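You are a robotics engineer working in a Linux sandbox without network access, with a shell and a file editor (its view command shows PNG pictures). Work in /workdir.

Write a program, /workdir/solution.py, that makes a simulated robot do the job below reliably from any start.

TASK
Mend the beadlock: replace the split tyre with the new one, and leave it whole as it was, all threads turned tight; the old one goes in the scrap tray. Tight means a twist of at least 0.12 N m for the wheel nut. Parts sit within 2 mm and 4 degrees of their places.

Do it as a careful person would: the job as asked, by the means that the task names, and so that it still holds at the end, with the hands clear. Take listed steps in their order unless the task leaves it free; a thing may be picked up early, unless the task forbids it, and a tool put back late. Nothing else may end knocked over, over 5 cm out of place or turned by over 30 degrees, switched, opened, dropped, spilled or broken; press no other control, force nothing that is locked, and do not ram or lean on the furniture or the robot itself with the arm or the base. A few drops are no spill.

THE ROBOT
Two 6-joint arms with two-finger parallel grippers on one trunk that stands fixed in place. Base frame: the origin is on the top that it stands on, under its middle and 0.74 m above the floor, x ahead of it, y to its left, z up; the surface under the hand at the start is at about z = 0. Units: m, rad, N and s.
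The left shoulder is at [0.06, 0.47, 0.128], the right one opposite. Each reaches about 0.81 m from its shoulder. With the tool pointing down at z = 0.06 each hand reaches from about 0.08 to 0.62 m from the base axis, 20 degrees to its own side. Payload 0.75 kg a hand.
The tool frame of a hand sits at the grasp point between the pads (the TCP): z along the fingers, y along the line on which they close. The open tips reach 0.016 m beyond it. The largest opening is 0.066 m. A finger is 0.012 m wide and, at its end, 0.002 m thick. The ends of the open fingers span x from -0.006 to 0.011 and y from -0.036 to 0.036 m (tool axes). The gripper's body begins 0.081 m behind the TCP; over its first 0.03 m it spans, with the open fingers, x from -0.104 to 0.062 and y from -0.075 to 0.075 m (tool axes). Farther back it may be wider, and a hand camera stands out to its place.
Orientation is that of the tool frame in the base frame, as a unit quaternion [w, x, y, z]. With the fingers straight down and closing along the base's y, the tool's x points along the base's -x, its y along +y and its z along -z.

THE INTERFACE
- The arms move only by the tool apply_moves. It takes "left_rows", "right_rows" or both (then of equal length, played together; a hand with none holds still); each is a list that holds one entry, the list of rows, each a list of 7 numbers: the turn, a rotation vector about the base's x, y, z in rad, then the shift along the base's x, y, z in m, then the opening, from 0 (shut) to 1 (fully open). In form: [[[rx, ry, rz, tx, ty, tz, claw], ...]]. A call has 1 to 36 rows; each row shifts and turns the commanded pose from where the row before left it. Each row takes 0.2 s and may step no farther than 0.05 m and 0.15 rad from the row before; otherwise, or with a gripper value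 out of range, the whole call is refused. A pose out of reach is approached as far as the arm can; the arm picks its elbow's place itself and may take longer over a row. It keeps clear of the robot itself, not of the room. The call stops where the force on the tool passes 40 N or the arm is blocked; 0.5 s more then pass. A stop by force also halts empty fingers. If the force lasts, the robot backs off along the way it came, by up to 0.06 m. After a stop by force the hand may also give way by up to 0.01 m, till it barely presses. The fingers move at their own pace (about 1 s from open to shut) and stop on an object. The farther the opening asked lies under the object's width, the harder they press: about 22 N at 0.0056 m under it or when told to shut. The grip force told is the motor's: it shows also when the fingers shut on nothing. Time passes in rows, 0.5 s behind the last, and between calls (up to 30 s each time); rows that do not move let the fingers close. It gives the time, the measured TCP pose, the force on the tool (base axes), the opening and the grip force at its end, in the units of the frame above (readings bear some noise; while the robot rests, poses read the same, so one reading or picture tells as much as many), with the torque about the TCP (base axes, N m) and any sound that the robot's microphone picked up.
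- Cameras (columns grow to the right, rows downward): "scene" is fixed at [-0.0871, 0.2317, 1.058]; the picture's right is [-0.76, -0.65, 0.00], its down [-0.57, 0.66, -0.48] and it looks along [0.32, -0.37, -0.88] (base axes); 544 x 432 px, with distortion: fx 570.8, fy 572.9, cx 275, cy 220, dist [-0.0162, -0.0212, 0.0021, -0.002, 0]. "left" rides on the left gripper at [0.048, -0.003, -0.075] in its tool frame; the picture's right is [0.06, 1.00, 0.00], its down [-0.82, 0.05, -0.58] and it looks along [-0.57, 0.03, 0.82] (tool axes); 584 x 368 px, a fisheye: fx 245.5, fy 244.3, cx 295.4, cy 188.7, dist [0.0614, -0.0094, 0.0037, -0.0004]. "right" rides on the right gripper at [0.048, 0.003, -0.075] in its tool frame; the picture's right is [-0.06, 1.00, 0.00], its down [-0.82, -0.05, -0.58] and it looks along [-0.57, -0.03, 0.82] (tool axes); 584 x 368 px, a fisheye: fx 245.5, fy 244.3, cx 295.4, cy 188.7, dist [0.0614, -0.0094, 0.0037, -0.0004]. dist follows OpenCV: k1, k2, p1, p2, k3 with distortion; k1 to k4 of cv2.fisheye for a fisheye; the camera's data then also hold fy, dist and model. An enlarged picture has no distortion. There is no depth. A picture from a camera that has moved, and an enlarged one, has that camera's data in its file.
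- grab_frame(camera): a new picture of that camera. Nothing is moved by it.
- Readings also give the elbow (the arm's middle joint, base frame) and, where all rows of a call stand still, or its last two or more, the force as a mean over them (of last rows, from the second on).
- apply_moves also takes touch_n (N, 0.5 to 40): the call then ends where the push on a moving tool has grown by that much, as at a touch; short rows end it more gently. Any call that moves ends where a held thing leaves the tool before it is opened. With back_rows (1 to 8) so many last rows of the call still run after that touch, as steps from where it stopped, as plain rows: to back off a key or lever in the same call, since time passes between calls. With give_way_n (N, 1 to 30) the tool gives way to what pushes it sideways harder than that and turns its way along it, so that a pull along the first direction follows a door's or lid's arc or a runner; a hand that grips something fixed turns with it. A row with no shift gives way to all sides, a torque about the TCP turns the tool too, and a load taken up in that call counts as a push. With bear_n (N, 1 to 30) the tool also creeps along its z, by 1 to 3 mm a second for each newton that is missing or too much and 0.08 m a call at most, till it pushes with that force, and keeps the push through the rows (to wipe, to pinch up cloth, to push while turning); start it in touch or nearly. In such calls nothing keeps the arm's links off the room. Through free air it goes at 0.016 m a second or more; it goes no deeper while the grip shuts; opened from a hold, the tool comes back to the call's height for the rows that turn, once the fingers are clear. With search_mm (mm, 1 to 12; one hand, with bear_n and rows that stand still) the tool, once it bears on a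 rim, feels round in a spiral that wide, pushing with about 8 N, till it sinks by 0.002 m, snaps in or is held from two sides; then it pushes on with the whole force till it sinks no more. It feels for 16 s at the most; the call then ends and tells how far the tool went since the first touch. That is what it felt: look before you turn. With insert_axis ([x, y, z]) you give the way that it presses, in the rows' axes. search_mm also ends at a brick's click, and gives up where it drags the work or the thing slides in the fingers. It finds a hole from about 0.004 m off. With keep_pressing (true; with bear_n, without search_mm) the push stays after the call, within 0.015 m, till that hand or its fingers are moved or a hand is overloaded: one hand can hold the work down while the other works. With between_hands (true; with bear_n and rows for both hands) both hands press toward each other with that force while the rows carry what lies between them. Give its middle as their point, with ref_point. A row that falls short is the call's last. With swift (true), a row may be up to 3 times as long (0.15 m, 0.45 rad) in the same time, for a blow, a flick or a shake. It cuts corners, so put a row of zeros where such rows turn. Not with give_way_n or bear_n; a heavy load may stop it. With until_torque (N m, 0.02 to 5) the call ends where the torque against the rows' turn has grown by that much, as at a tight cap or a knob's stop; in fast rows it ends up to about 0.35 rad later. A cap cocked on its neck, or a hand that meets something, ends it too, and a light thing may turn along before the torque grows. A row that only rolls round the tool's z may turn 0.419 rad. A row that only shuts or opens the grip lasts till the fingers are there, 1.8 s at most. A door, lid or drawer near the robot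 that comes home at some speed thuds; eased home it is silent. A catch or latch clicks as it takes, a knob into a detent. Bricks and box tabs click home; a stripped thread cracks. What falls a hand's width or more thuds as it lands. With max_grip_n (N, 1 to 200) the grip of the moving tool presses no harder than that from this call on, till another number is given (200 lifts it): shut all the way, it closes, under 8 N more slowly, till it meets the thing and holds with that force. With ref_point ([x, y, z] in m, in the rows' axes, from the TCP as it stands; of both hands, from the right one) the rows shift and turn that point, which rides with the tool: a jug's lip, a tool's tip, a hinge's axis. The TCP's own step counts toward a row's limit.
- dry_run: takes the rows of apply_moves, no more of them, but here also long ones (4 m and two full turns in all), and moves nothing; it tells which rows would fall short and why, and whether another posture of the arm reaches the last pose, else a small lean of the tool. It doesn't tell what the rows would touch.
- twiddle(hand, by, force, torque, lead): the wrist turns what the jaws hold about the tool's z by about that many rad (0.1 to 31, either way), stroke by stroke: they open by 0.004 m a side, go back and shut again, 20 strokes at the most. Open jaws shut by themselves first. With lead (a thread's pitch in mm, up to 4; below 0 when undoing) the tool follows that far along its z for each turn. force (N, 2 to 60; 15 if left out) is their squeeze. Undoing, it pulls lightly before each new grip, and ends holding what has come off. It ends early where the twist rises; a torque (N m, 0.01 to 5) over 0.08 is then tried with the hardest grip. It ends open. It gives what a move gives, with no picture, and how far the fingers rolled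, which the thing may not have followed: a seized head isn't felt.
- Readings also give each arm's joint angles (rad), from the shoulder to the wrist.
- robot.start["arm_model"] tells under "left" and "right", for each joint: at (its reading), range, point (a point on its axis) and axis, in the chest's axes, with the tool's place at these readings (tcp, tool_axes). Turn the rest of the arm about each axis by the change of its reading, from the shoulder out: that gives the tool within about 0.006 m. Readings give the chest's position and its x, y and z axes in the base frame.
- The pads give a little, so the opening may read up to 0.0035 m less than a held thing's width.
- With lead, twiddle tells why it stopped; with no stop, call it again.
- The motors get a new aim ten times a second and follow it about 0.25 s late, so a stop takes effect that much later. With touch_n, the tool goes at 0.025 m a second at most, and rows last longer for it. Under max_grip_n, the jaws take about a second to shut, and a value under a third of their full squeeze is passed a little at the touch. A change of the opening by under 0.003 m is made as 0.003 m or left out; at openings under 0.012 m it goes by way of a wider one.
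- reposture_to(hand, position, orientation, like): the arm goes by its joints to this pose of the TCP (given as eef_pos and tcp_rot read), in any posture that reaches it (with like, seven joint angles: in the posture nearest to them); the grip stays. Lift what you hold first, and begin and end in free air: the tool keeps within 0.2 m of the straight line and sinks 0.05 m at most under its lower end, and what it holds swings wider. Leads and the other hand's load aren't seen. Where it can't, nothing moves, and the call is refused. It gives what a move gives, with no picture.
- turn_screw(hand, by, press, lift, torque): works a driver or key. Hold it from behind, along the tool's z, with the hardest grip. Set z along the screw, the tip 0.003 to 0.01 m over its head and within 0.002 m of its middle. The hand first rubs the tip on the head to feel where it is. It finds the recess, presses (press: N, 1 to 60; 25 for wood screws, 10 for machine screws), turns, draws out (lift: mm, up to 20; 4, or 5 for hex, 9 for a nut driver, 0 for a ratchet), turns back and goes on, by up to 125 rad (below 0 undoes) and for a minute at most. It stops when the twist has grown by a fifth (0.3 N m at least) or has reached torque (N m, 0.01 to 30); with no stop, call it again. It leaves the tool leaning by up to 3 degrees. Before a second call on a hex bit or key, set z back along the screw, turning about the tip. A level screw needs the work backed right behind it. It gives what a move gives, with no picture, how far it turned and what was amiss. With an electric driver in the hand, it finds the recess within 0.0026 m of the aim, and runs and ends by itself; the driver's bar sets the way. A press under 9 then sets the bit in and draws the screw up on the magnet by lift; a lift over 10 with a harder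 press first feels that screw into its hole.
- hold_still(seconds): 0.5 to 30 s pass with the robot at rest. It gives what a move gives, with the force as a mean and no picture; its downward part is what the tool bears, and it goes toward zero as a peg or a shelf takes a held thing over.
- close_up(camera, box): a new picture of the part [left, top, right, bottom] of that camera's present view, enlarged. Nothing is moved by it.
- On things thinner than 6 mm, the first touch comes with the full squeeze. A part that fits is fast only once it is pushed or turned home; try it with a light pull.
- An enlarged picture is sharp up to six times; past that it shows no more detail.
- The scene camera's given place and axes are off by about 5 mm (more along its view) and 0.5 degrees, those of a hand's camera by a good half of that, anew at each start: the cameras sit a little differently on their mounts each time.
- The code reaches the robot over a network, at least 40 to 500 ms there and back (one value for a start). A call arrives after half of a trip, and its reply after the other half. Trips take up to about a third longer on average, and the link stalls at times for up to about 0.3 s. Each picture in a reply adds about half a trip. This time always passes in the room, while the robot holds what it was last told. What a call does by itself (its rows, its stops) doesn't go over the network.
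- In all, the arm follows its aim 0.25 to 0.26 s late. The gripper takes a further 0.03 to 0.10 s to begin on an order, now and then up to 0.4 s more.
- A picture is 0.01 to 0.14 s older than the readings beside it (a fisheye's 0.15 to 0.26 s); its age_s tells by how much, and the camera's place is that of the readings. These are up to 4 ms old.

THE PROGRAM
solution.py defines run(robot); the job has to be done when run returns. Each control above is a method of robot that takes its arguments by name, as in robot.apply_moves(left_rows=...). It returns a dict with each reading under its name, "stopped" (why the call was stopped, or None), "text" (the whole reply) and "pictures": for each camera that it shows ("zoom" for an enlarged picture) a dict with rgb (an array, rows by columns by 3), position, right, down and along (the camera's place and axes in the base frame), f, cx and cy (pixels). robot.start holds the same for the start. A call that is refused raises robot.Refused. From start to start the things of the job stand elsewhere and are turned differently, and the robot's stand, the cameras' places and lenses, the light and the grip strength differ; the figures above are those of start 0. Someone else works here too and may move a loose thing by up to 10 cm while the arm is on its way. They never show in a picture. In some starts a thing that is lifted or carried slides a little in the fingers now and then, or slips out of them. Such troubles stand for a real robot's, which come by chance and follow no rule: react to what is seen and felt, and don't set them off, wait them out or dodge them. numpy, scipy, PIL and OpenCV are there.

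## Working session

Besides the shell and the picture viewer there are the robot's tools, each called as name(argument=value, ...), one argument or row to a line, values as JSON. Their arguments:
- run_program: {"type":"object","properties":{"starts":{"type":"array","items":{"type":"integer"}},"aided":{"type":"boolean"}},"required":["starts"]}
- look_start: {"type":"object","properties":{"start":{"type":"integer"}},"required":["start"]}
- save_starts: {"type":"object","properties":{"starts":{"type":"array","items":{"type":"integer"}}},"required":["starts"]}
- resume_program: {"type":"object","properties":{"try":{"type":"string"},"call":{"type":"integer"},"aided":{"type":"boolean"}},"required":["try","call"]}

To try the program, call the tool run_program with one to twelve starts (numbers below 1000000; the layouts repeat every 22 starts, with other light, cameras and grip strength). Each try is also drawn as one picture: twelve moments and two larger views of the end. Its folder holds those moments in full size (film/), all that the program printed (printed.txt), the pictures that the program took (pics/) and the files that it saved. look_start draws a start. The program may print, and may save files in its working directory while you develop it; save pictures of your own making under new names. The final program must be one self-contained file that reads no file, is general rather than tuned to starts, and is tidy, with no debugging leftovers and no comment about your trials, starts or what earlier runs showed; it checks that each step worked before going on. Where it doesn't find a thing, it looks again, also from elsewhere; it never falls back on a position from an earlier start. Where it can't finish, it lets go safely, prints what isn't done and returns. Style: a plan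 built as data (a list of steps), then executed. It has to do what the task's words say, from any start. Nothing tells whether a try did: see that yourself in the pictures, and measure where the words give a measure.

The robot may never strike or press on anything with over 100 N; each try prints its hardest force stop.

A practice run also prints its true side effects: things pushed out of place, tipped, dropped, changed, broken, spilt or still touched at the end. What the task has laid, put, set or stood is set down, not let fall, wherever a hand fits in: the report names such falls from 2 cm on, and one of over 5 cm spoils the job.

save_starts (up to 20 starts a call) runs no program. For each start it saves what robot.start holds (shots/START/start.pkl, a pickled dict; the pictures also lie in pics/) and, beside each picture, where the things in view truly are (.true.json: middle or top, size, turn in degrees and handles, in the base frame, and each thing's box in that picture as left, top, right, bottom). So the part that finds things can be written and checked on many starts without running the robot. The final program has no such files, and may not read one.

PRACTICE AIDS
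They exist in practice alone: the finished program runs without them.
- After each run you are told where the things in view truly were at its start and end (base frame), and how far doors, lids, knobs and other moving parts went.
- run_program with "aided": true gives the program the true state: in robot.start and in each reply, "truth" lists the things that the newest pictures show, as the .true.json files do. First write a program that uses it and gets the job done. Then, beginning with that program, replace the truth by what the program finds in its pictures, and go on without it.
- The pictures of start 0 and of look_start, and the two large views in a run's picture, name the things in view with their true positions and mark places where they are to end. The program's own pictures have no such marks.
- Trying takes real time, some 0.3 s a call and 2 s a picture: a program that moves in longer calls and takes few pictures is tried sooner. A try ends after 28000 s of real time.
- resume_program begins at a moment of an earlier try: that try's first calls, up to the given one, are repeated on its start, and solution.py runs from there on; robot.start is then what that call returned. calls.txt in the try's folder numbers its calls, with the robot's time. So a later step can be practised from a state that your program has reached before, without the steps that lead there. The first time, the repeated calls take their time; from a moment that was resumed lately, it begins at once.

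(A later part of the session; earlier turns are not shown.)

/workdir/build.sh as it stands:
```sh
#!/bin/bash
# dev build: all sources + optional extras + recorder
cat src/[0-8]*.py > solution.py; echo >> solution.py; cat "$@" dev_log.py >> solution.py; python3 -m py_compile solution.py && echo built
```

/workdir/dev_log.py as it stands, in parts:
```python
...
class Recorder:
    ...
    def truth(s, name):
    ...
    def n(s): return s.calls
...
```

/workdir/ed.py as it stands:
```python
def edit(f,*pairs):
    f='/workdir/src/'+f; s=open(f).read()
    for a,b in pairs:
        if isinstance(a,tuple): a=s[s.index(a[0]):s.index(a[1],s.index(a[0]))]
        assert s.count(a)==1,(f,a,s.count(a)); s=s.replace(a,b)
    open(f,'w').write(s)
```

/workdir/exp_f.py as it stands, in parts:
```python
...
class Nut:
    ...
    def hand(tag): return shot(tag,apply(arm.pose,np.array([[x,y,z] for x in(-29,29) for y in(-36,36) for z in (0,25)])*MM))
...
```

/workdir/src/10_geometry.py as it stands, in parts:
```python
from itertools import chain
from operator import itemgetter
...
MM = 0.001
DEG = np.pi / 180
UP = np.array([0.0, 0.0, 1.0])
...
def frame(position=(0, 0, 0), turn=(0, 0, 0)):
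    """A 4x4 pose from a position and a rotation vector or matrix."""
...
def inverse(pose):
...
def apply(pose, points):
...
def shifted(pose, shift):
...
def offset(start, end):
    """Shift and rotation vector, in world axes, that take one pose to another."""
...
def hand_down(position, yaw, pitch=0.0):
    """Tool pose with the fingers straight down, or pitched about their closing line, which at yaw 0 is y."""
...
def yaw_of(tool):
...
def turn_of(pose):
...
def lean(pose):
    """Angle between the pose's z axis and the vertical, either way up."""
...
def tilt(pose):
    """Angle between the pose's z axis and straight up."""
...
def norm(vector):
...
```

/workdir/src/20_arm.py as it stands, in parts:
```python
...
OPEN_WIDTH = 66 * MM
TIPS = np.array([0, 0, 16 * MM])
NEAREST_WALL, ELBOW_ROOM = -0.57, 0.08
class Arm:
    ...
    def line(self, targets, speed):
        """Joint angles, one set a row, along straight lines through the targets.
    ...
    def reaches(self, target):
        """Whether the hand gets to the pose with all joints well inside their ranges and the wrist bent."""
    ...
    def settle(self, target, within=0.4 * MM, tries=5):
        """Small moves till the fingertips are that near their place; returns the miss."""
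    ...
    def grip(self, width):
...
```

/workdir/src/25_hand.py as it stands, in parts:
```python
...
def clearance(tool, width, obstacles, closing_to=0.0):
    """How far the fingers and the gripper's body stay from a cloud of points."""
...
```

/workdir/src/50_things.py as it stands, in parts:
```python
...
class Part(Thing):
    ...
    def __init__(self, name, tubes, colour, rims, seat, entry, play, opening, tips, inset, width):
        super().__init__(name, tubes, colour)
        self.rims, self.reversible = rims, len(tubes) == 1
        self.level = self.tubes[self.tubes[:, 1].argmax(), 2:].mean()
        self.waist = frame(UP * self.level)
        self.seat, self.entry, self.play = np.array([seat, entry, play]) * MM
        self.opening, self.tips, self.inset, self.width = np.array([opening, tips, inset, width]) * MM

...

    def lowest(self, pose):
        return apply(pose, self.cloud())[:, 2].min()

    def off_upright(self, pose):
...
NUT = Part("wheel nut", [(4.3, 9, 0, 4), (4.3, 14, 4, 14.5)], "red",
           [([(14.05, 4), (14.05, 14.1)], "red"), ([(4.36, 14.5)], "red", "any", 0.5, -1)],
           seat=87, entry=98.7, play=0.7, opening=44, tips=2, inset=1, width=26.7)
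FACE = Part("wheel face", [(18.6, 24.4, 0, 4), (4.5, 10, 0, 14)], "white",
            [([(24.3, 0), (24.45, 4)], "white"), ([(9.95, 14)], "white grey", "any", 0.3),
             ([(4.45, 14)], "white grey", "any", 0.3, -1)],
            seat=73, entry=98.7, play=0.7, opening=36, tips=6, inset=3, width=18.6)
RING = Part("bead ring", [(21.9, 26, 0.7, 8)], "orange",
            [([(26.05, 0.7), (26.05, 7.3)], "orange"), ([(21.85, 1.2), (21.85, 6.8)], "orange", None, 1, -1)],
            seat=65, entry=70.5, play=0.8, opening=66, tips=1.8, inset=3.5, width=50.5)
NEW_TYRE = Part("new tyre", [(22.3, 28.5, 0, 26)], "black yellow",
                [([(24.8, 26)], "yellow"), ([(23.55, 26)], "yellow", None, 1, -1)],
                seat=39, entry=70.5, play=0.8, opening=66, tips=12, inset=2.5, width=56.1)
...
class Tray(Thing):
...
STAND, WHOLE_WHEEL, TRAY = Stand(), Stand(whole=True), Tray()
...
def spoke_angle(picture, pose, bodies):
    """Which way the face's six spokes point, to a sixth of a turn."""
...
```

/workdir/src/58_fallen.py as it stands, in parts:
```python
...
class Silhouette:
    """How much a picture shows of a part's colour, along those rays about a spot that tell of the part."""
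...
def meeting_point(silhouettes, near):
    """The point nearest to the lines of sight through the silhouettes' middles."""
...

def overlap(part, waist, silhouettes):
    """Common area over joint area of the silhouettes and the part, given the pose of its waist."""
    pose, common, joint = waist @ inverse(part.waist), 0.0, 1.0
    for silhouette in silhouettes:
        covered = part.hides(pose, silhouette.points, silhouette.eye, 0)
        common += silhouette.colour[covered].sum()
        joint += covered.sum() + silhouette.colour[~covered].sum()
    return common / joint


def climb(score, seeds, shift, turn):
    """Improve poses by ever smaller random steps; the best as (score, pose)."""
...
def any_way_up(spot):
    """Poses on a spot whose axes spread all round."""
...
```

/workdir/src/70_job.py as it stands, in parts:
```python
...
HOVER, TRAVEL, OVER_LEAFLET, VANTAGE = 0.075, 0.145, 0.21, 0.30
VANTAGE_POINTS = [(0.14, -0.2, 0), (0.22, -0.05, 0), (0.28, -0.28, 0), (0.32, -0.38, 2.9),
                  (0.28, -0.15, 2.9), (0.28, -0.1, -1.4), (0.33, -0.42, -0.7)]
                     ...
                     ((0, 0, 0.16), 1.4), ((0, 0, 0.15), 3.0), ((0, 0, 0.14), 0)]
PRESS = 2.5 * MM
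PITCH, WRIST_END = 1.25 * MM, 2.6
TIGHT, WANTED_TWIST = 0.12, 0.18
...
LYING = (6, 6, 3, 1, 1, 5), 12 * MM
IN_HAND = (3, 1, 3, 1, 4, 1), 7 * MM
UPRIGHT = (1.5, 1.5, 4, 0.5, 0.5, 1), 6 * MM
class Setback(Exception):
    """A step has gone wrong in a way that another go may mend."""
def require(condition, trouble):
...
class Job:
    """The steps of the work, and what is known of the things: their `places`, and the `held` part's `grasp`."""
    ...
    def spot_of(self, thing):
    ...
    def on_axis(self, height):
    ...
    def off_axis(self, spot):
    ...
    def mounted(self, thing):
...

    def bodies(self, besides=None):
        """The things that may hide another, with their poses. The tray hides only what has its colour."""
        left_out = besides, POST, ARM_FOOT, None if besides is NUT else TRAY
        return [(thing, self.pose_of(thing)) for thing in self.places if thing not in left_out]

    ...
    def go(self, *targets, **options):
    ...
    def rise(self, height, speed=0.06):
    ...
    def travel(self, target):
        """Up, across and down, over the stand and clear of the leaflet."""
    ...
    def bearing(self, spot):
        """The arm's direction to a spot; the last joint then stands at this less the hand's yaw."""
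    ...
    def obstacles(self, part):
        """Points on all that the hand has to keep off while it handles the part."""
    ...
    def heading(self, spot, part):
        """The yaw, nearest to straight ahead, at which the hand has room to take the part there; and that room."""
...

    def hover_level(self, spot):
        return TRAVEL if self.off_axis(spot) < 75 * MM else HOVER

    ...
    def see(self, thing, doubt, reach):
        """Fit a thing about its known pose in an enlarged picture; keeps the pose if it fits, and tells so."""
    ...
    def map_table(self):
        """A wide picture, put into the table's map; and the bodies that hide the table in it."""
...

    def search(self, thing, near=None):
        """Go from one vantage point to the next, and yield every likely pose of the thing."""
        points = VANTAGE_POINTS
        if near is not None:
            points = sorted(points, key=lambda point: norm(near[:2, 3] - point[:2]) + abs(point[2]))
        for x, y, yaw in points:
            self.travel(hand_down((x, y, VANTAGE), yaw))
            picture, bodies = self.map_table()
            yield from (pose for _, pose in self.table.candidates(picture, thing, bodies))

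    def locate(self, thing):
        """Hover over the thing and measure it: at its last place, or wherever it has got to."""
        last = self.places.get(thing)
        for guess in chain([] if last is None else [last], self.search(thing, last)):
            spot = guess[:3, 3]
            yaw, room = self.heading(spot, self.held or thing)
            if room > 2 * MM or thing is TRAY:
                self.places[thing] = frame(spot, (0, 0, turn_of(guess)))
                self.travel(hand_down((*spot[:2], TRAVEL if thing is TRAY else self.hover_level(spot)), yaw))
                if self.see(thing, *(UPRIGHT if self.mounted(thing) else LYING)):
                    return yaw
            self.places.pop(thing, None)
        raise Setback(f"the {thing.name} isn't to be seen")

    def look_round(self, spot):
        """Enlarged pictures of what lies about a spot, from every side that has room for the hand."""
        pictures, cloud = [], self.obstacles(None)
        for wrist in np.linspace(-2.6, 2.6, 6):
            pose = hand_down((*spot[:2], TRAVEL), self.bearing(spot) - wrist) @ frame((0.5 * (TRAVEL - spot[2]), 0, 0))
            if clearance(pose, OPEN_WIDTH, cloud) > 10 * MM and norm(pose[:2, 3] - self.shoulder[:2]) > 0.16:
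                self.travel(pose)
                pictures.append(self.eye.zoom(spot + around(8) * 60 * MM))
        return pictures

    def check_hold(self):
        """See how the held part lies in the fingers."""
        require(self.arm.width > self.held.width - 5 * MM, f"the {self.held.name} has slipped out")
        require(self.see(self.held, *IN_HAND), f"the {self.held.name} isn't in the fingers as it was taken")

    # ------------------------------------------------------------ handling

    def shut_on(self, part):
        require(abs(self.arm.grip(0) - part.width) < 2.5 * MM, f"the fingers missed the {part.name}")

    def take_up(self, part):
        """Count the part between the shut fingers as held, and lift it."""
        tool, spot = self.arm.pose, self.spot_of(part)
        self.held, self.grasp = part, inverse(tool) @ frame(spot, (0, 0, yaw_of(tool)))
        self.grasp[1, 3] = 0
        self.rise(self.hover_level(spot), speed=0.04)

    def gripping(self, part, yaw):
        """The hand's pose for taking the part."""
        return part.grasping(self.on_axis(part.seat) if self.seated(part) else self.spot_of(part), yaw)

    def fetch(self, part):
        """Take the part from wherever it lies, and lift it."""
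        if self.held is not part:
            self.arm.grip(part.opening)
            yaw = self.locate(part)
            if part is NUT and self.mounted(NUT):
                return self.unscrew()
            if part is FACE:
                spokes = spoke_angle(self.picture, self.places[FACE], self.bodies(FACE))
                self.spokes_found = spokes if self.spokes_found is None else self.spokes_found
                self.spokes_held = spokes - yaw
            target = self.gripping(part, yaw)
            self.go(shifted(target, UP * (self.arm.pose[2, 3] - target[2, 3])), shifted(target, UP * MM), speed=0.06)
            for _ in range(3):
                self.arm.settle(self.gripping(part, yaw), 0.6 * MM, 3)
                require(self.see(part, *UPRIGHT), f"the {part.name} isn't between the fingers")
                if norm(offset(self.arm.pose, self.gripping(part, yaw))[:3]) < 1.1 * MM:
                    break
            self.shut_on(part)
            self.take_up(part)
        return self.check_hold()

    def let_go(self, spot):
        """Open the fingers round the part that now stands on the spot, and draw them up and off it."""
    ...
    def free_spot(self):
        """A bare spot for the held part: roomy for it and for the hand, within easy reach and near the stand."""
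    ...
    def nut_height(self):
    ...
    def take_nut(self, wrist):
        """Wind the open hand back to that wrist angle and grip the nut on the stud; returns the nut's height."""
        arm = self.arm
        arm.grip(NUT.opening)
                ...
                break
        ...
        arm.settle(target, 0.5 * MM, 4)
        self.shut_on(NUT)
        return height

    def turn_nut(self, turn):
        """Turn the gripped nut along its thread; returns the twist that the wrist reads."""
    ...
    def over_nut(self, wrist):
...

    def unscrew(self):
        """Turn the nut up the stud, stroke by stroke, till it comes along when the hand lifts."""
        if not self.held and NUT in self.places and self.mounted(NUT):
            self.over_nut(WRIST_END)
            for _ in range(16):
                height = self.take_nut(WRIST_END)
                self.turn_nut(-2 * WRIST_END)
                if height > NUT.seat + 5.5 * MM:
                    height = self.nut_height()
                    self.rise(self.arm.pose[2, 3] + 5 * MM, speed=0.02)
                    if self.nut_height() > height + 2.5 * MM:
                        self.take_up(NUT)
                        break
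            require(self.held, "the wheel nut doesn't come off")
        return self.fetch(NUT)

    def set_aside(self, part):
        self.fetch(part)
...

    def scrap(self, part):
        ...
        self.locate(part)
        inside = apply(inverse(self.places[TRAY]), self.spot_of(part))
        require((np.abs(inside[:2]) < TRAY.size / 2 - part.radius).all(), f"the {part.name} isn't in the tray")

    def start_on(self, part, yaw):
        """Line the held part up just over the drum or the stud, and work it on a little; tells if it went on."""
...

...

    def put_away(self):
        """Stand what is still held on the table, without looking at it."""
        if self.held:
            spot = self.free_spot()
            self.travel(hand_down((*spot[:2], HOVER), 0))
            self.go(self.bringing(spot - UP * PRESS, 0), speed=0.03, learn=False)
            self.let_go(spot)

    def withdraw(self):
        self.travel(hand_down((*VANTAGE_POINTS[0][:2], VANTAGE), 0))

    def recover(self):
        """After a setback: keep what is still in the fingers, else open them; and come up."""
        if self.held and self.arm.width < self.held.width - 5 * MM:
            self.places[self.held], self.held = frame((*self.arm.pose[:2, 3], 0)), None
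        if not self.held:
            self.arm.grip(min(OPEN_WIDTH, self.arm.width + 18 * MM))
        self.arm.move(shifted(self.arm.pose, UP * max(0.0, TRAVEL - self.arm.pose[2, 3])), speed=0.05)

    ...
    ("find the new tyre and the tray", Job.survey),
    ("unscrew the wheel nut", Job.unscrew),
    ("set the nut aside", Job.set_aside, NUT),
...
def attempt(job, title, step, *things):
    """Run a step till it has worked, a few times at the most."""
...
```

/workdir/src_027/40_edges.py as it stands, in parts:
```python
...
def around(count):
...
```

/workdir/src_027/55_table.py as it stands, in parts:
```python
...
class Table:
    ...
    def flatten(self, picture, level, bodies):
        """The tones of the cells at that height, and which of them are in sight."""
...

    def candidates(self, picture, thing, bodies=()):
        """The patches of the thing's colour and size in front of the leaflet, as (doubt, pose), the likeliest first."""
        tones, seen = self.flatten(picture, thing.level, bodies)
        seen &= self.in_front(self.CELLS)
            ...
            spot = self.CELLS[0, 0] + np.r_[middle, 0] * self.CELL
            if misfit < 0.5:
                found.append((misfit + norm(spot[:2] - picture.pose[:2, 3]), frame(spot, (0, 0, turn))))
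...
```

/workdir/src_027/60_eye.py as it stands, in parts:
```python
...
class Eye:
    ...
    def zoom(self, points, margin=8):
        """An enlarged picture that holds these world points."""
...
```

View /workdir/tmp/a.png

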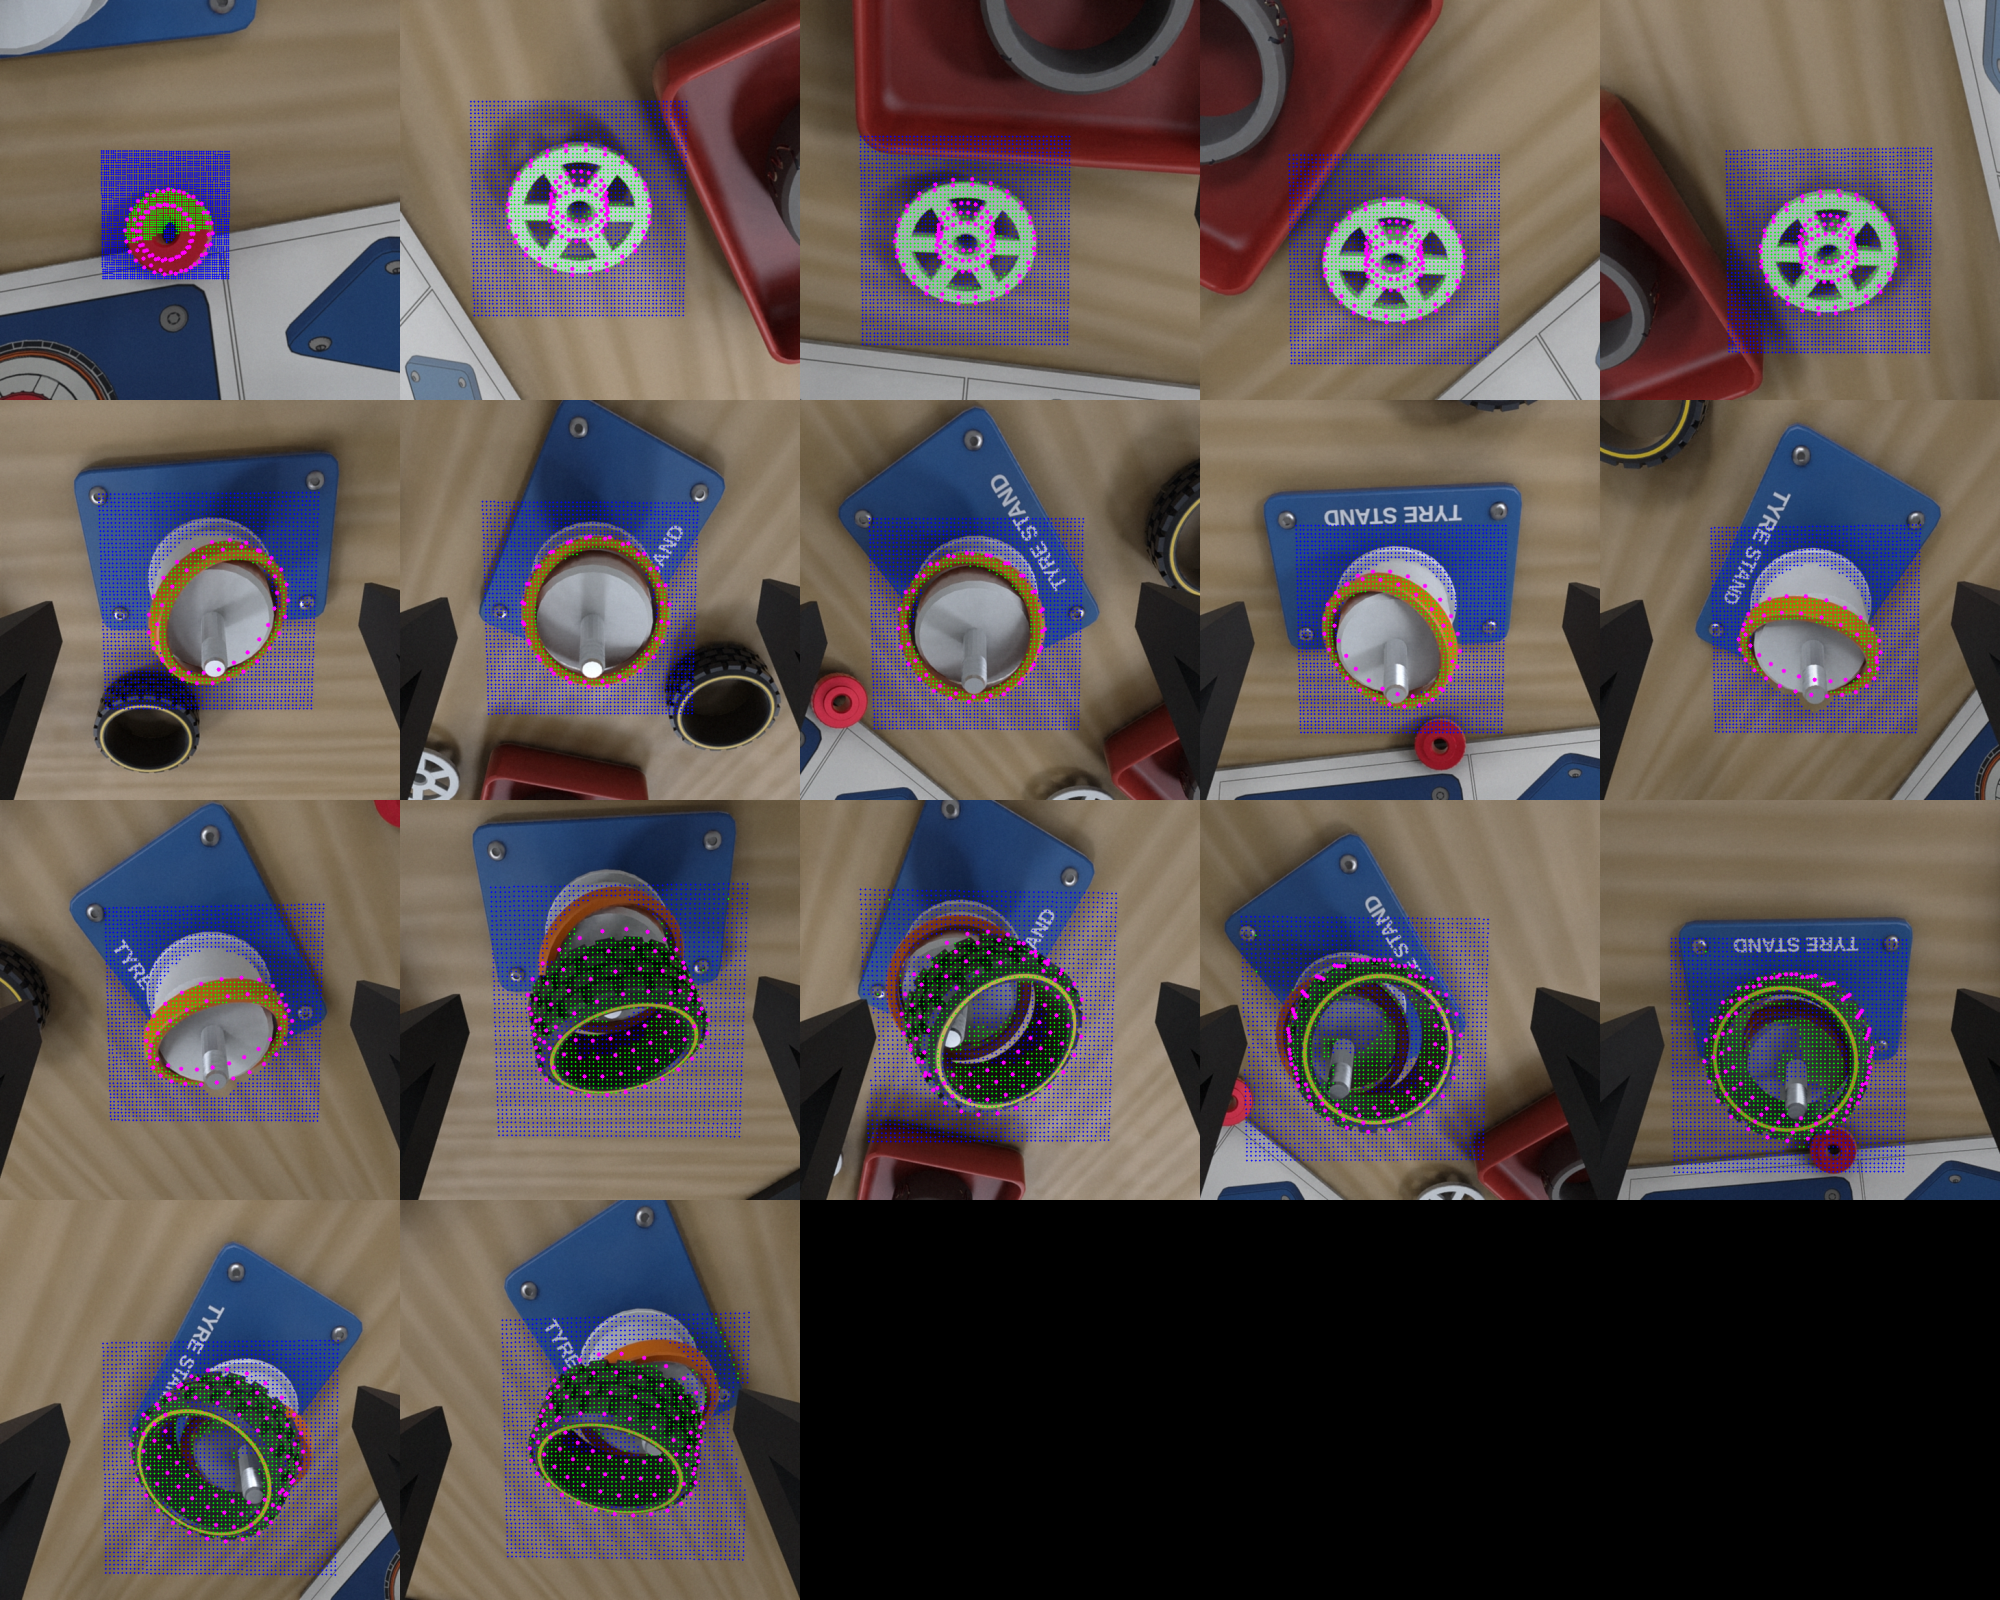

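```bash
cd /workdir && cat > q.py <<'EOF'
from ed import edit
edit('55_table.py',
(('''    def candidates(self''','''        tones, seen = self.flatten(picture, thing.level'''),'''    def candidates(self, picture, thing, bodies=(), leeway=0.5):
        """The patches of the thing's colour and size in front of the leaflet, as (doubt, pose), the likeliest first."""
'''),
('if misfit < 0.5:','if misfit < leeway:'))
edit('70_job.py',
('''PRESS = 2.5 * MM
''','''WORK_RADIUS = 0.33  # what lies farther from the stand belongs to other jobs
PRESS = 2.5 * MM
PITCHES = np.arange(-45, 46, 5) * DEG
'''),
('''    def bodies(self''','''    def in_tray(self, part):
        inside = apply(inverse(self.places[TRAY]), self.spot_of(part))
        return (np.abs(inside[:2]) < TRAY.size / 2 - part.radius + 5 * MM).all()

    def right_way_up(self, thing):
        """A nut or a face that lies upside down shows its outline at the wrong height."""
        if thing not in (NUT, FACE) or self.mounted(thing):
            return True
        floor = Tray.FLOOR if TRAY in self.places and self.in_tray(thing) else 0
        return -1.6 * MM < self.spot_of(thing)[2] - floor < 3 * MM

    def bodies(self'''),
('''    def hover_level(self''','''    def best_hand_pose(self, part, options):
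        """Of (cost, hand pose) options for handling the part, the best that the hand reaches and has room for."""
        cloud, ranked = self.obstacles(part), []
        for cost, pose in options:
            for lift in (0, 2.5 * MM, 5 * MM):
                tool = shifted(pose, UP * lift)
                if apply(tool, HAND_CORNERS)[:, 2].min() > MM:
                    room = clearance(tool, part.widest_opening, cloud, 2 * part.radius)
                    if room > MM:
                        ranked.append((cost + 30 * lift + 40 * max(10 * MM - room, 0), tool))
        for _, tool in sorted(ranked, key=itemgetter(0)):
            if self.arm.reaches(tool):
                return tool
        raise Setback(f"the hand has no room at the {part.name}")

    def hover_level(self'''),
(('''    def search(self''','''    def check_hold'''),'''    def search(self, thing, near=None):
        """Go from one vantage point to the next, and yield every likely pose of the thing; then the less likely."""
        points, doubtful = VANTAGE_POINTS, []
        if near is not None:
            points = sorted(points, key=lambda point: norm(near[:2, 3] - point[:2]) + abs(point[2]))
        for x, y, yaw in points:
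            self.travel(hand_down((x, y, VANTAGE), yaw))
            picture, bodies = self.map_table()
            bodies += self.bodies(thing)
            if isinstance(thing, Part):
                doubtful += self.table.candidates(picture, thing, bodies, leeway=1.9)
            yield from (pose for _, pose in self.table.candidates(picture, thing, bodies))
        if isinstance(thing, Part):
            yield from (pose for _, pose in sorted(doubtful, key=itemgetter(0)))
            yield frame(self.on_axis(thing.seat))

    def hover_over(self, thing, guess):
        """Measure the thing from above; the hand's yaw if it stands there upright with room for the hand, else None."""
        spot = guess[:3, 3]
        yaw, room = self.heading(spot, self.held or thing)
        if room > 2 * MM or thing is TRAY:
            self.places[thing] = frame(spot, (0, 0, turn_of(guess)))
            self.travel(hand_down((*spot[:2], TRAVEL if thing is TRAY else self.hover_level(spot)), yaw))
            if self.see(thing, *(UPRIGHT if self.mounted(thing) else LYING)) and self.right_way_up(thing):
                return yaw
        self.places.pop(thing, None)
        return None

    def locate(self, thing):
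        """Find the thing, at its last place or wherever it has got to, and stand it up if it has fallen over.

        Ends over it, and returns the hand's yaw.
        """
        last, tried = self.places.get(thing), []
        for guess in chain([] if last is None else [last], self.search(thing, last)):
            if self.off_axis(guess[:3, 3]) > WORK_RADIUS or any(norm(guess[:3, 3] - spot) < 15 * MM for spot in tried):
                continue
            tried.append(guess[:3, 3])
            for _ in range(10):
                yaw = self.hover_over(thing, guess)
                if yaw is not None:
                    return yaw
                seen = None if thing is TRAY else self.study(thing, guess[:3, 3] + UP * thing.level)
                if seen is None:
                    break
                foot = apply(seen, UP * thing.level) - UP * thing.level
                guess = frame(foot) if norm(foot - guess[:3, 3]) > 6 * MM else self.stand_up(thing, seen)
        raise Setback(f"the {thing.name} isn't to be seen")

    def look_round(self, spot):
        """Enlarged pictures of what lies about a spot, from every side that has room for the hand."""
        pictures, cloud = [], self.obstacles(None)
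        for wrist in np.linspace(-2.6, 2.6, 6):
            for level in (TRAVEL, OVER_LEAFLET):
                pose = hand_down((*spot[:2], level), self.bearing(spot) - wrist) @ frame((0.5 * (level - spot[2]), 0, 0))
                if clearance(pose, OPEN_WIDTH, cloud) > 15 * MM and norm(pose[:2, 3] - self.shoulder[:2]) > 0.16:
                    self.travel(pose)
                    pictures.append(self.eye.zoom(spot + around(8) * 60 * MM))
                    break
        return pictures

    def silhouettes(self, part, spot, pictures, span=None):
        return [Silhouette(picture, part, spot, span or 1.5 * part.radius, self.bodies(part), self.table)
                for picture in pictures]

    def study(self, part, spot):
        """The pose of the part if it lies, any way up, about that spot; else None."""
        pictures = self.look_round(spot)
        for span in (60 * MM, 40 * MM, None):
            spot = meeting_point(self.silhouettes(part, spot, pictures, span), spot)
        score = partial(overlap, part, self.silhouettes(part, spot, pictures))
        share, waist = climb(score, any_way_up(spot), 4 * MM, 0.3)
        if share < 0.5:
            return None
        either_way = [waist @ frame(turn=(turn, 0, 0)) for turn in (0, np.pi)]
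        return max(either_way, key=lambda way: score(way) - 20 * abs(part.lowest(way))) @ inverse(part.waist)

'''),
('''    def gripping(self''','''    def stand_up(self, part, pose):
        """Take a fallen part across its waist, and put it down more upright; returns where."""
        waist, options = pose @ part.waist, []
        for yaw, pitch in product(np.arange(24) * 15 * DEG, np.arange(-180, 180, 5) * DEG):
            tool = waist @ hand_down((0, 0, 0), yaw, pitch) @ frame(-PADS)
            if tilt(tool) > np.pi - PITCHES[-1]:
                left = max(part.off_upright(frame(turn=(0, pitch, 0))) - 40 * DEG, 0)
                view = np.arccos(-(tool @ self.eye.mount)[2, 2])
                options.append((left + 0.2 * lean(tool) + 0.2 * view + abs(tool[2, 1]), tool))
        grasp = inverse(self.best_hand_pose(part, options)) @ waist
        self.arm.grip(part.widest_opening)
        self.travel(shifted(waist @ inverse(grasp), UP * (part.radius + 15 * MM)))
        for height in (part.radius + 15 * MM, 12 * MM, 0, 0):
            target = shifted(waist @ inverse(grasp), UP * height)
            self.go(target, speed=0.04)
            self.arm.settle(target, MM, 3)
            picture = self.eye.zoom(waist[:3, 3] + around(8) * 1.5 * part.radius)
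            score = partial(overlap, part, self.silhouettes(part, waist[:3, 3], [picture]))
            share, waist = climb(lambda at: score(at) - 15 * norm(offset(waist, at)[:3]), [waist], 3 * MM, 0)
            require(share > 0.35, f"the {part.name} isn't between the fingers")
        self.shut_on(part, 2 * part.radius - MM)
        self.take_up(part, waist @ inverse(part.waist))
        self.put_away()
        return self.places[part]

    def gripping(self'''),
(('''    def shut_on(self''','''        self.grasp[1, 3] = 0'''),'''    def shut_on(self, part, width):
        require(abs(self.arm.grip(0) - width) < 2.5 * MM, f"the fingers missed the {part.name}")

    def take_up(self, part, pose=None):
        """Count the part between the shut fingers as held, upright unless its pose is given, and lift it."""
        tool, spot = self.arm.pose, (self.places[part] if pose is None else pose)[:3, 3]
        self.places[part] = frame(spot, (0, 0, yaw_of(tool))) if pose is None else pose
        self.held, self.grasp = part, inverse(tool) @ self.places[part]
'''),
('''        self.rise(self.hover_level(spot), speed=0.04)
''','''        self.rise(self.hover_level(spot), speed=0.04)
'''),
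('''        if self.held is not part:
            self.arm.grip(part.opening)
            yaw = self.locate(part)
            if part is NUT and self.mounted(NUT):
                return self.unscrew()
''','''        if self.held and not self.see(self.held, *IN_HAND):
            self.put_away()
        if not self.held:
            yaw = self.locate(part)
            self.arm.grip(part.opening)
            if part is NUT and self.mounted(NUT):
                return self.unscrew()
'''),
('''            self.shut_on(part)
''','''            self.shut_on(part, part.width)
'''),
('''        self.shut_on(NUT)
''','''        self.shut_on(NUT, NUT.width)
'''),
('''        self.arm.grip(part.opening)
        self.rise(self.hover_level(spot))
''','''        self.arm.grip(min(OPEN_WIDTH, self.arm.width + 17 * MM))
        self.rise(self.hover_level(spot))
'''),
(('''    def unscrew(self''','''    def set_aside'''),'''    def unscrew(self):
        """Turn the nut up the stud, stroke by stroke, till it comes along when the hand lifts."""
        self.over_nut(WRIST_END)
        for _ in range(16):
            height = self.take_nut(WRIST_END)
            self.turn_nut(-2 * WRIST_END)
            if height > NUT.seat + 5.5 * MM:
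                height = self.nut_height()
                self.rise(self.arm.pose[2, 3] + 5 * MM, speed=0.02)
                if self.nut_height() > height + 2.5 * MM:
                    self.take_up(NUT)
                    return self.check_hold()
        raise Setback("the wheel nut doesn't come off")

'''),
(('''        inside = apply(inverse(self.places[TRAY]), self.spot_of(part))
        require(''','''    def start_on'''),'''        require(self.in_tray(part), f"the {part.name} isn't in the tray")

'''),
(('''    def put_away(self''','''    def withdraw'''),'''    def put_away(self):
        """Set what is held on a free spot, as nearly upright as the hand can lean for it."""
        if self.held:
            part, spot, options = self.held, self.free_spot(), []
            for yaw, pitch in product(np.arange(-6, 6) * 30 * DEG, PITCHES):
                tool = hand_down((0, 0, 0), yaw, pitch)
                waist = tool @ self.grasp @ part.waist
                shift = spot - (*waist[:2, 3], part.lowest(waist))
                options.append((part.off_upright(waist) + 0.03 * abs(yaw), shifted(tool, shift)))
            tool = self.best_hand_pose(part, options)
            self.travel(shifted(tool, UP * 25 * MM))
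            self.arm.settle(shifted(tool, UP * 25 * MM), MM, 3)
            self.go(shifted(tool, -UP * MM), speed=0.02, learn=False)
            self.let_go(spot)

'''),
(('''        if self.held and self.arm.width < self.held.width - 5 * MM:''','''        if not self.held:
            self.arm.grip(min'''),'''        if self.held and self.arm.width < self.held.width - 5 * MM:
            spot = self.spot_of(self.held) * (1, 1, 0)
            self.places[self.held] = frame(self.on_axis(self.held.seat) if self.off_axis(spot) < 25 * MM else spot)
            self.held = None
'''),
('''Job.unscrew),''','''Job.fetch, NUT),'''))
edit('10_geometry.py',('from itertools import chain','from functools import partial\nfrom itertools import chain, product'))
edit('20_arm.py',('TIPS = np.array([0, 0, 16 * MM])','TIPS, PADS = np.array([0, 0, 16 * MM]), np.array([3, 0, 9]) * MM'))
edit('58_fallen.py',('def overlap(part, waist, silhouettes)','def overlap(part, silhouettes, waist)'))
edit('50_things.py',('''    def lowest(self, pose):
        return apply(pose, self.cloud())[:, 2].min()''','''    def lowest(self, waist):
        return apply(waist, self.cloud() - UP * self.level)[:, 2].min()'''),
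('''        self.waist = frame(UP * self.level)
''','''        self.waist, self.widest_opening = frame(UP * self.level), min(OPEN_WIDTH, 2 * self.radius + 20 * MM)
'''))
EOF
python3 q.py && ./build.sh
```

```text
built
```

```bash
cd /workdir && cat > q.py <<'EOF'
from ed import edit
edit('70_job.py',
('''        if self.held and not self.see(self.held, *IN_HAND):
            self.put_away()
        if not self.held:
            yaw = self.locate(part)
            self.arm.grip(part.opening)
            if part is NUT and self.mounted(NUT):
                return self.unscrew()
            if part is FACE:
                spokes = spoke_angle(self.picture, self.places[FACE], self.bodies(FACE))
                self.spokes_found = spokes if self.spokes_found is None else self.spokes_found
                self.spokes_held = spokes - yaw
            target = self.gripping(part, yaw)
            self.go(shifted(target, UP * (self.arm.pose[2, 3] - target[2, 3])), shifted(target, UP * MM), speed=0.06)
            for _ in range(3):
                self.arm.settle(self.gripping(part, yaw), 0.6 * MM, 3)
                require(self.see(part, *UPRIGHT), f"the {part.name} isn't between the fingers")
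                if norm(offset(self.arm.pose, self.gripping(part, yaw))[:3]) < 1.1 * MM:
                    break
            self.shut_on(part, part.width)
            self.take_up(part)
        return self.check_hold()
''','''        if self.held and self.see(part, *IN_HAND):
            return
        self.put_away()
        yaw = self.locate(part)
        if part is FACE:
            spokes = spoke_angle(self.picture, self.places[FACE], self.bodies(FACE))
            self.spokes_found = spokes if self.spokes_found is None else self.spokes_found
            self.spokes_held = spokes - yaw
        if part is NUT and self.mounted(NUT):
            self.unscrew()
        else:
            self.grasp_upright(part, yaw)
        self.take_up(part)
        self.check_hold()
'''),
('''    def fetch(self''','''    def grasp_upright(self, part, yaw):
        """Come down round the part that stands under the hand, and shut the fingers on it."""
        target = self.gripping(part, yaw)
        self.go(shifted(target, UP * (self.arm.pose[2, 3] - target[2, 3])), shifted(target, UP * MM), speed=0.06)
        for _ in range(3):
            self.arm.settle(self.gripping(part, yaw), 0.6 * MM, 3)
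            require(self.see(part, *UPRIGHT), f"the {part.name} isn't between the fingers")
            if norm(offset(self.arm.pose, self.gripping(part, yaw))[:3]) < 1.1 * MM:
                break
        self.shut_on(part, part.width)

    def fetch(self'''),
('''                    self.take_up(NUT)
                    return self.check_hold()
''','''                    return
'''),
('''            self.places[thing] = frame(spot, (0, 0, turn_of(guess)))
''','''            self.places[thing] = frame(spot, (0, 0, turn_of(guess)))
            if not self.held:
                self.arm.grip(thing.opening)
'''),
('''                guess = frame(foot) if norm(foot - guess[:3, 3]) > 6 * MM else self.stand_up(thing, seen)
''','''                threaded = thing is NUT and self.off_axis(foot) < 3 * MM
                guess = frame(foot) if threaded or norm(foot - guess[:3, 3]) > 6 * MM else self.stand_up(thing, seen)
'''),
('20 * abs(part.lowest(way))','20 * min(abs(part.lowest(way)), 5 * MM)'),
('''        pictures, cloud = [], self.obstacles(None)
''','''        pictures, cloud = [], self.obstacles(None)
        self.rise(TRAVEL)
        self.arm.grip(OPEN_WIDTH)
'''))
EOF
python3 q.py
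cat > dev_fall.py <<'EOF'

def _spy_fall(robot):
    def tr(part):
        t=robot.truth(part.name)
        return t and 'true %s t%s'%((np.array(t['centre'])/MM).round(),t['tilt'])
    study0,best0,climb0,put0,shut0=Job.study,Job.best_hand_pose,climb,Job.put_away,Job.shut_on
    def study(job,part,spot):
        p=study0(job,part,spot)
        print(' S %d study'%robot.n(),part.name,'at',(spot/MM).round(),'->',None if p is None else '%s t%.0f low %.1f'%((apply(p,UP*part.height/2)/MM).round(),tilt(p)/DEG,part.lowest(p@part.waist)/MM),tr(part)); return p
    def best(job,part,options):
        t=best0(job,part,options); q=job.arm.line([t],0.25)[-1]
        print(' S %d hand'%robot.n(),(t[:3,3]/MM).round(),'yaw %.0f lean %.0f camera %s'%(yaw_of(t)/DEG,lean(t)/DEG,'up' if t[2,0]>0 else 'down'),'q',q.round(2),'low %.1f'%(apply(t,HAND_CORNERS)[:,2].min()/MM),'room %.1f'%(clearance(t,part.widest_opening,job.obstacles(part),2*part.radius)/MM), '' if not job.held else 'left %.0f'%(tilt(t@job.grasp)/DEG)); return t
    def climb1(score,seeds,shift,turn):
        s,p=climb0(score,seeds,shift,turn); print('   climb %d %.2f'%(robot.n(),s),(offset(seeds[0],p)[:3]/MM).round(1)); return s,p
    def shut(job,part,width):
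        try: shut0(job,part,width)
        finally:
            if width!=part.width: print(' S shut %.1f of %.1f'%(job.arm.width/MM,width/MM))
    Job.study,Job.best_hand_pose,globals()['climb'],Job.shut_on=study,best,climb1,shut
    return tr
EOF
cat > exp_j.py <<'EOF'
def experiment(robot):
    tr=_spy_fall(robot); job=Job(robot)
    for part in (NEW_TYRE,RING,FACE,NUT):
        ok=attempt(job,'find '+part.name,Job.locate,part); print('R',part.name,ok,tr(part))
    attempt(job,'end',lambda j:None)
EOF
python3 dev_resume.py 026_start11 "end" > tmp/saved.py; sed -i 's/    PLAN\[:\] = PLAN\[\[p\[0\] for p in PLAN\].index(SAVED\[.title.\]):\]/    if SAVED["title"] in [p[0] for p in PLAN]: PLAN[:] = PLAN[[p[0] for p in PLAN].index(SAVED["title"]):]/' dev_log.py; grep -n "PLAN\[:\]" dev_log.py; ./build.sh tmp/saved.py dev_fall.py exp_j.py
```

```text
59:    if SAVED["title"] in [p[0] for p in PLAN]: PLAN[:] = PLAN[[p[0] for p in PLAN].index(SAVED["title"]):]
builtresume at call 313 end
```

resume_program(
  try="026_start11",
  call=313,
  aided=true,
)

```text
start 11: the program ran to its end; ended at 2848 s after 921 calls; force stops 0; side effects: none; picture: runs/028_start11/film.png
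truly, at the start (base frame, m): new tyre middle [0.251, -0.26, 0.013], turned -92.0 degrees; bead ring middle [0.347, -0.3, 0.069], turned -90.0 degrees; spoked wheel face middle [0.347, -0.3, 0.08], turned -90.0 degrees; wheel nut middle [0.347, -0.3, 0.094], turned -90.0 degrees; split tyre middle [0.347, -0.3, 0.052], turned -90.0 degrees; scrap tray top [0.289, -0.118, 0.004], turned -80.0 degrees; wiring chart middle [0.606, 0.33, 0.133], turned -90.0 degrees; wheel leaflet middle [0.545, -0.202, 0.133], turned -84.0 degrees; white plug middle [0.339, 0.279, 0.005], turned -90.0 degrees; blue plug middle [0.339, 0.221, 0.006], turned -90.0 degrees; scrap tray middle [0.289, -0.118, 0.015], turned -80.0 degrees; blue plug middle [0.339, 0.169, 0.006], turned -90.0 degrees; blue lead middle [0.242, 0.195, 0.003]
truly, at the end (base frame, m): new tyre middle [0.329, -0.423, 0.013], turned 17.0 degrees; bead ring middle [0.195, -0.234, 0.004], turned 162.0 degrees; spoked wheel face middle [0.423, -0.204, 0.007], turned -77.0 degrees; wheel nut middle [0.435, -0.267, 0.008], turned -145.0 degrees; split tyre middle [0.289, -0.117, 0.017], turned -90.0 degrees; scrap tray top [0.289, -0.118, 0.004], turned -80.0 degrees; wheel leaflet middle [0.545, -0.202, 0.133], turned -84.0 degrees; scrap tray middle [0.289, -0.118, 0.015], turned -80.0 degrees; wiring chart middle [0.606, 0.33, 0.133], turned -90.0 degrees; white plug middle [0.339, 0.279, 0.005], turned -90.0 degrees; red plug middle [0.339, 0.059, 0.006], turned -90.0 degrees; blue plug middle [0.339, 0.221, 0.006], turned -90.0 degrees; red lead middle [0.242, 0.085, 0.003]; red plug middle [0.339, 0.111, 0.006], turned -90.0 degrees; blue plug middle [0.339, 0.169, 0.006], turned -90.0 degrees; blue lead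 middle [0.242, 0.195, 0.003]
33 study wheel face at [ 366. -257.    2.] -> None true [ 423. -204.    7.] t0
 S 750 study wheel face at [ 325. -309.    2.] -> None true [ 423. -204.    7.] t0
 S 760 study wheel face at [ 391. -265.    2.] -> None true [ 423. -204.    7.] t0
 S 776 study wheel face at [ 352. -308.   75.] -> None true [ 423. -204.    7.] t0
find wheel face: the wheel face isn't to be seen
 S 808 study wheel face at [ 352. -256.    2.] -> None true [ 423. -204.    7.] t0
 S 822 study wheel face at [ 323. -306.    2.] -> None true [ 423. -204.    7.] t0
 S 838 study wheel face at [ 352. -308.   75.] -> None true [ 423. -204.    7.] t0
find wheel face: the wheel face isn't to be seen
R wheel face False true [ 423. -204.    7.] t0
 S 873 study wheel nut at [ 187. -234.    9.] -> None true [ 435. -267.    8.] t0
 S 891 study wheel nut at [ 220. -260.    9.] -> None true [ 435. -267.    8.] t0
 S 907 study wheel nut at [ 352. -308.   96.] -> None true [ 435. -267.    8.] t0
find wheel nut: the wheel nut isn't to be seen
 S 942 study wheel nut at [ 220. -257.    9.] -> None true [ 435. -267.    8.] t0
 S 959 study wheel nut at [ 186. -237.    9.] -> None true [ 435. -267.    8.] t0
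 S 976 study wheel nut at [ 309. -187.    9.] -> None true [ 435. -267.    8.] t0
 S 992 study wheel nut at [ 352. -308.   96.] -> None true [ 435. -267.    8.] t0
find wheel nut: the wheel nut isn't to be seen
 S 1026 study wheel nut at [ 222. -256.    9.] -> None true [ 435. -267.    8.] t0
 S 1044 study wheel nut at [ 187. -235.    9.] -> None true [ 435. -267.    8.] t0
 S 1060 study wheel nut at [ 352. -308.   96.] -> None true [ 435. -267.    8.] t0
find wheel nut: the wheel nut isn't to be seen
 S 1095 study wheel nut at [ 189. -232.    9.] -> None true [ 435. -267.    8.] t0
 S 1113 study wheel nut at [ 225. -252.    9.] -> None true [ 435. -267.    8.] t0
 S 1130 study wheel nut at [ 307. -188.    9.] -> None true [ 435. -267.    8.] t0
 S 1146 study wheel nut at [ 352. -308.   96.] -> None true [ 435. -267.    8.] t0
find wheel nut: the wheel nut isn't to be seen
 S 1181 study wheel nut at [ 221. -257.    9.] -> None true [ 435. -267.    8.] t0
 S 1199 study wheel nut at [ 186. -234.    9.] -> None true [ 435. -267.    8.] t0
 S 1216 study wheel nut at [ 311. -187.    9.] -> None true [ 435. -267.    8.] t0
 S 1232 study wheel nut at [ 352. -308.   96.] -> None true [ 435. -267.    8.] t0
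find wheel nut: the wheel nut isn't to be seen
R wheel nut False true [ 435. -267.    8.] t0
cpu 235 s
```

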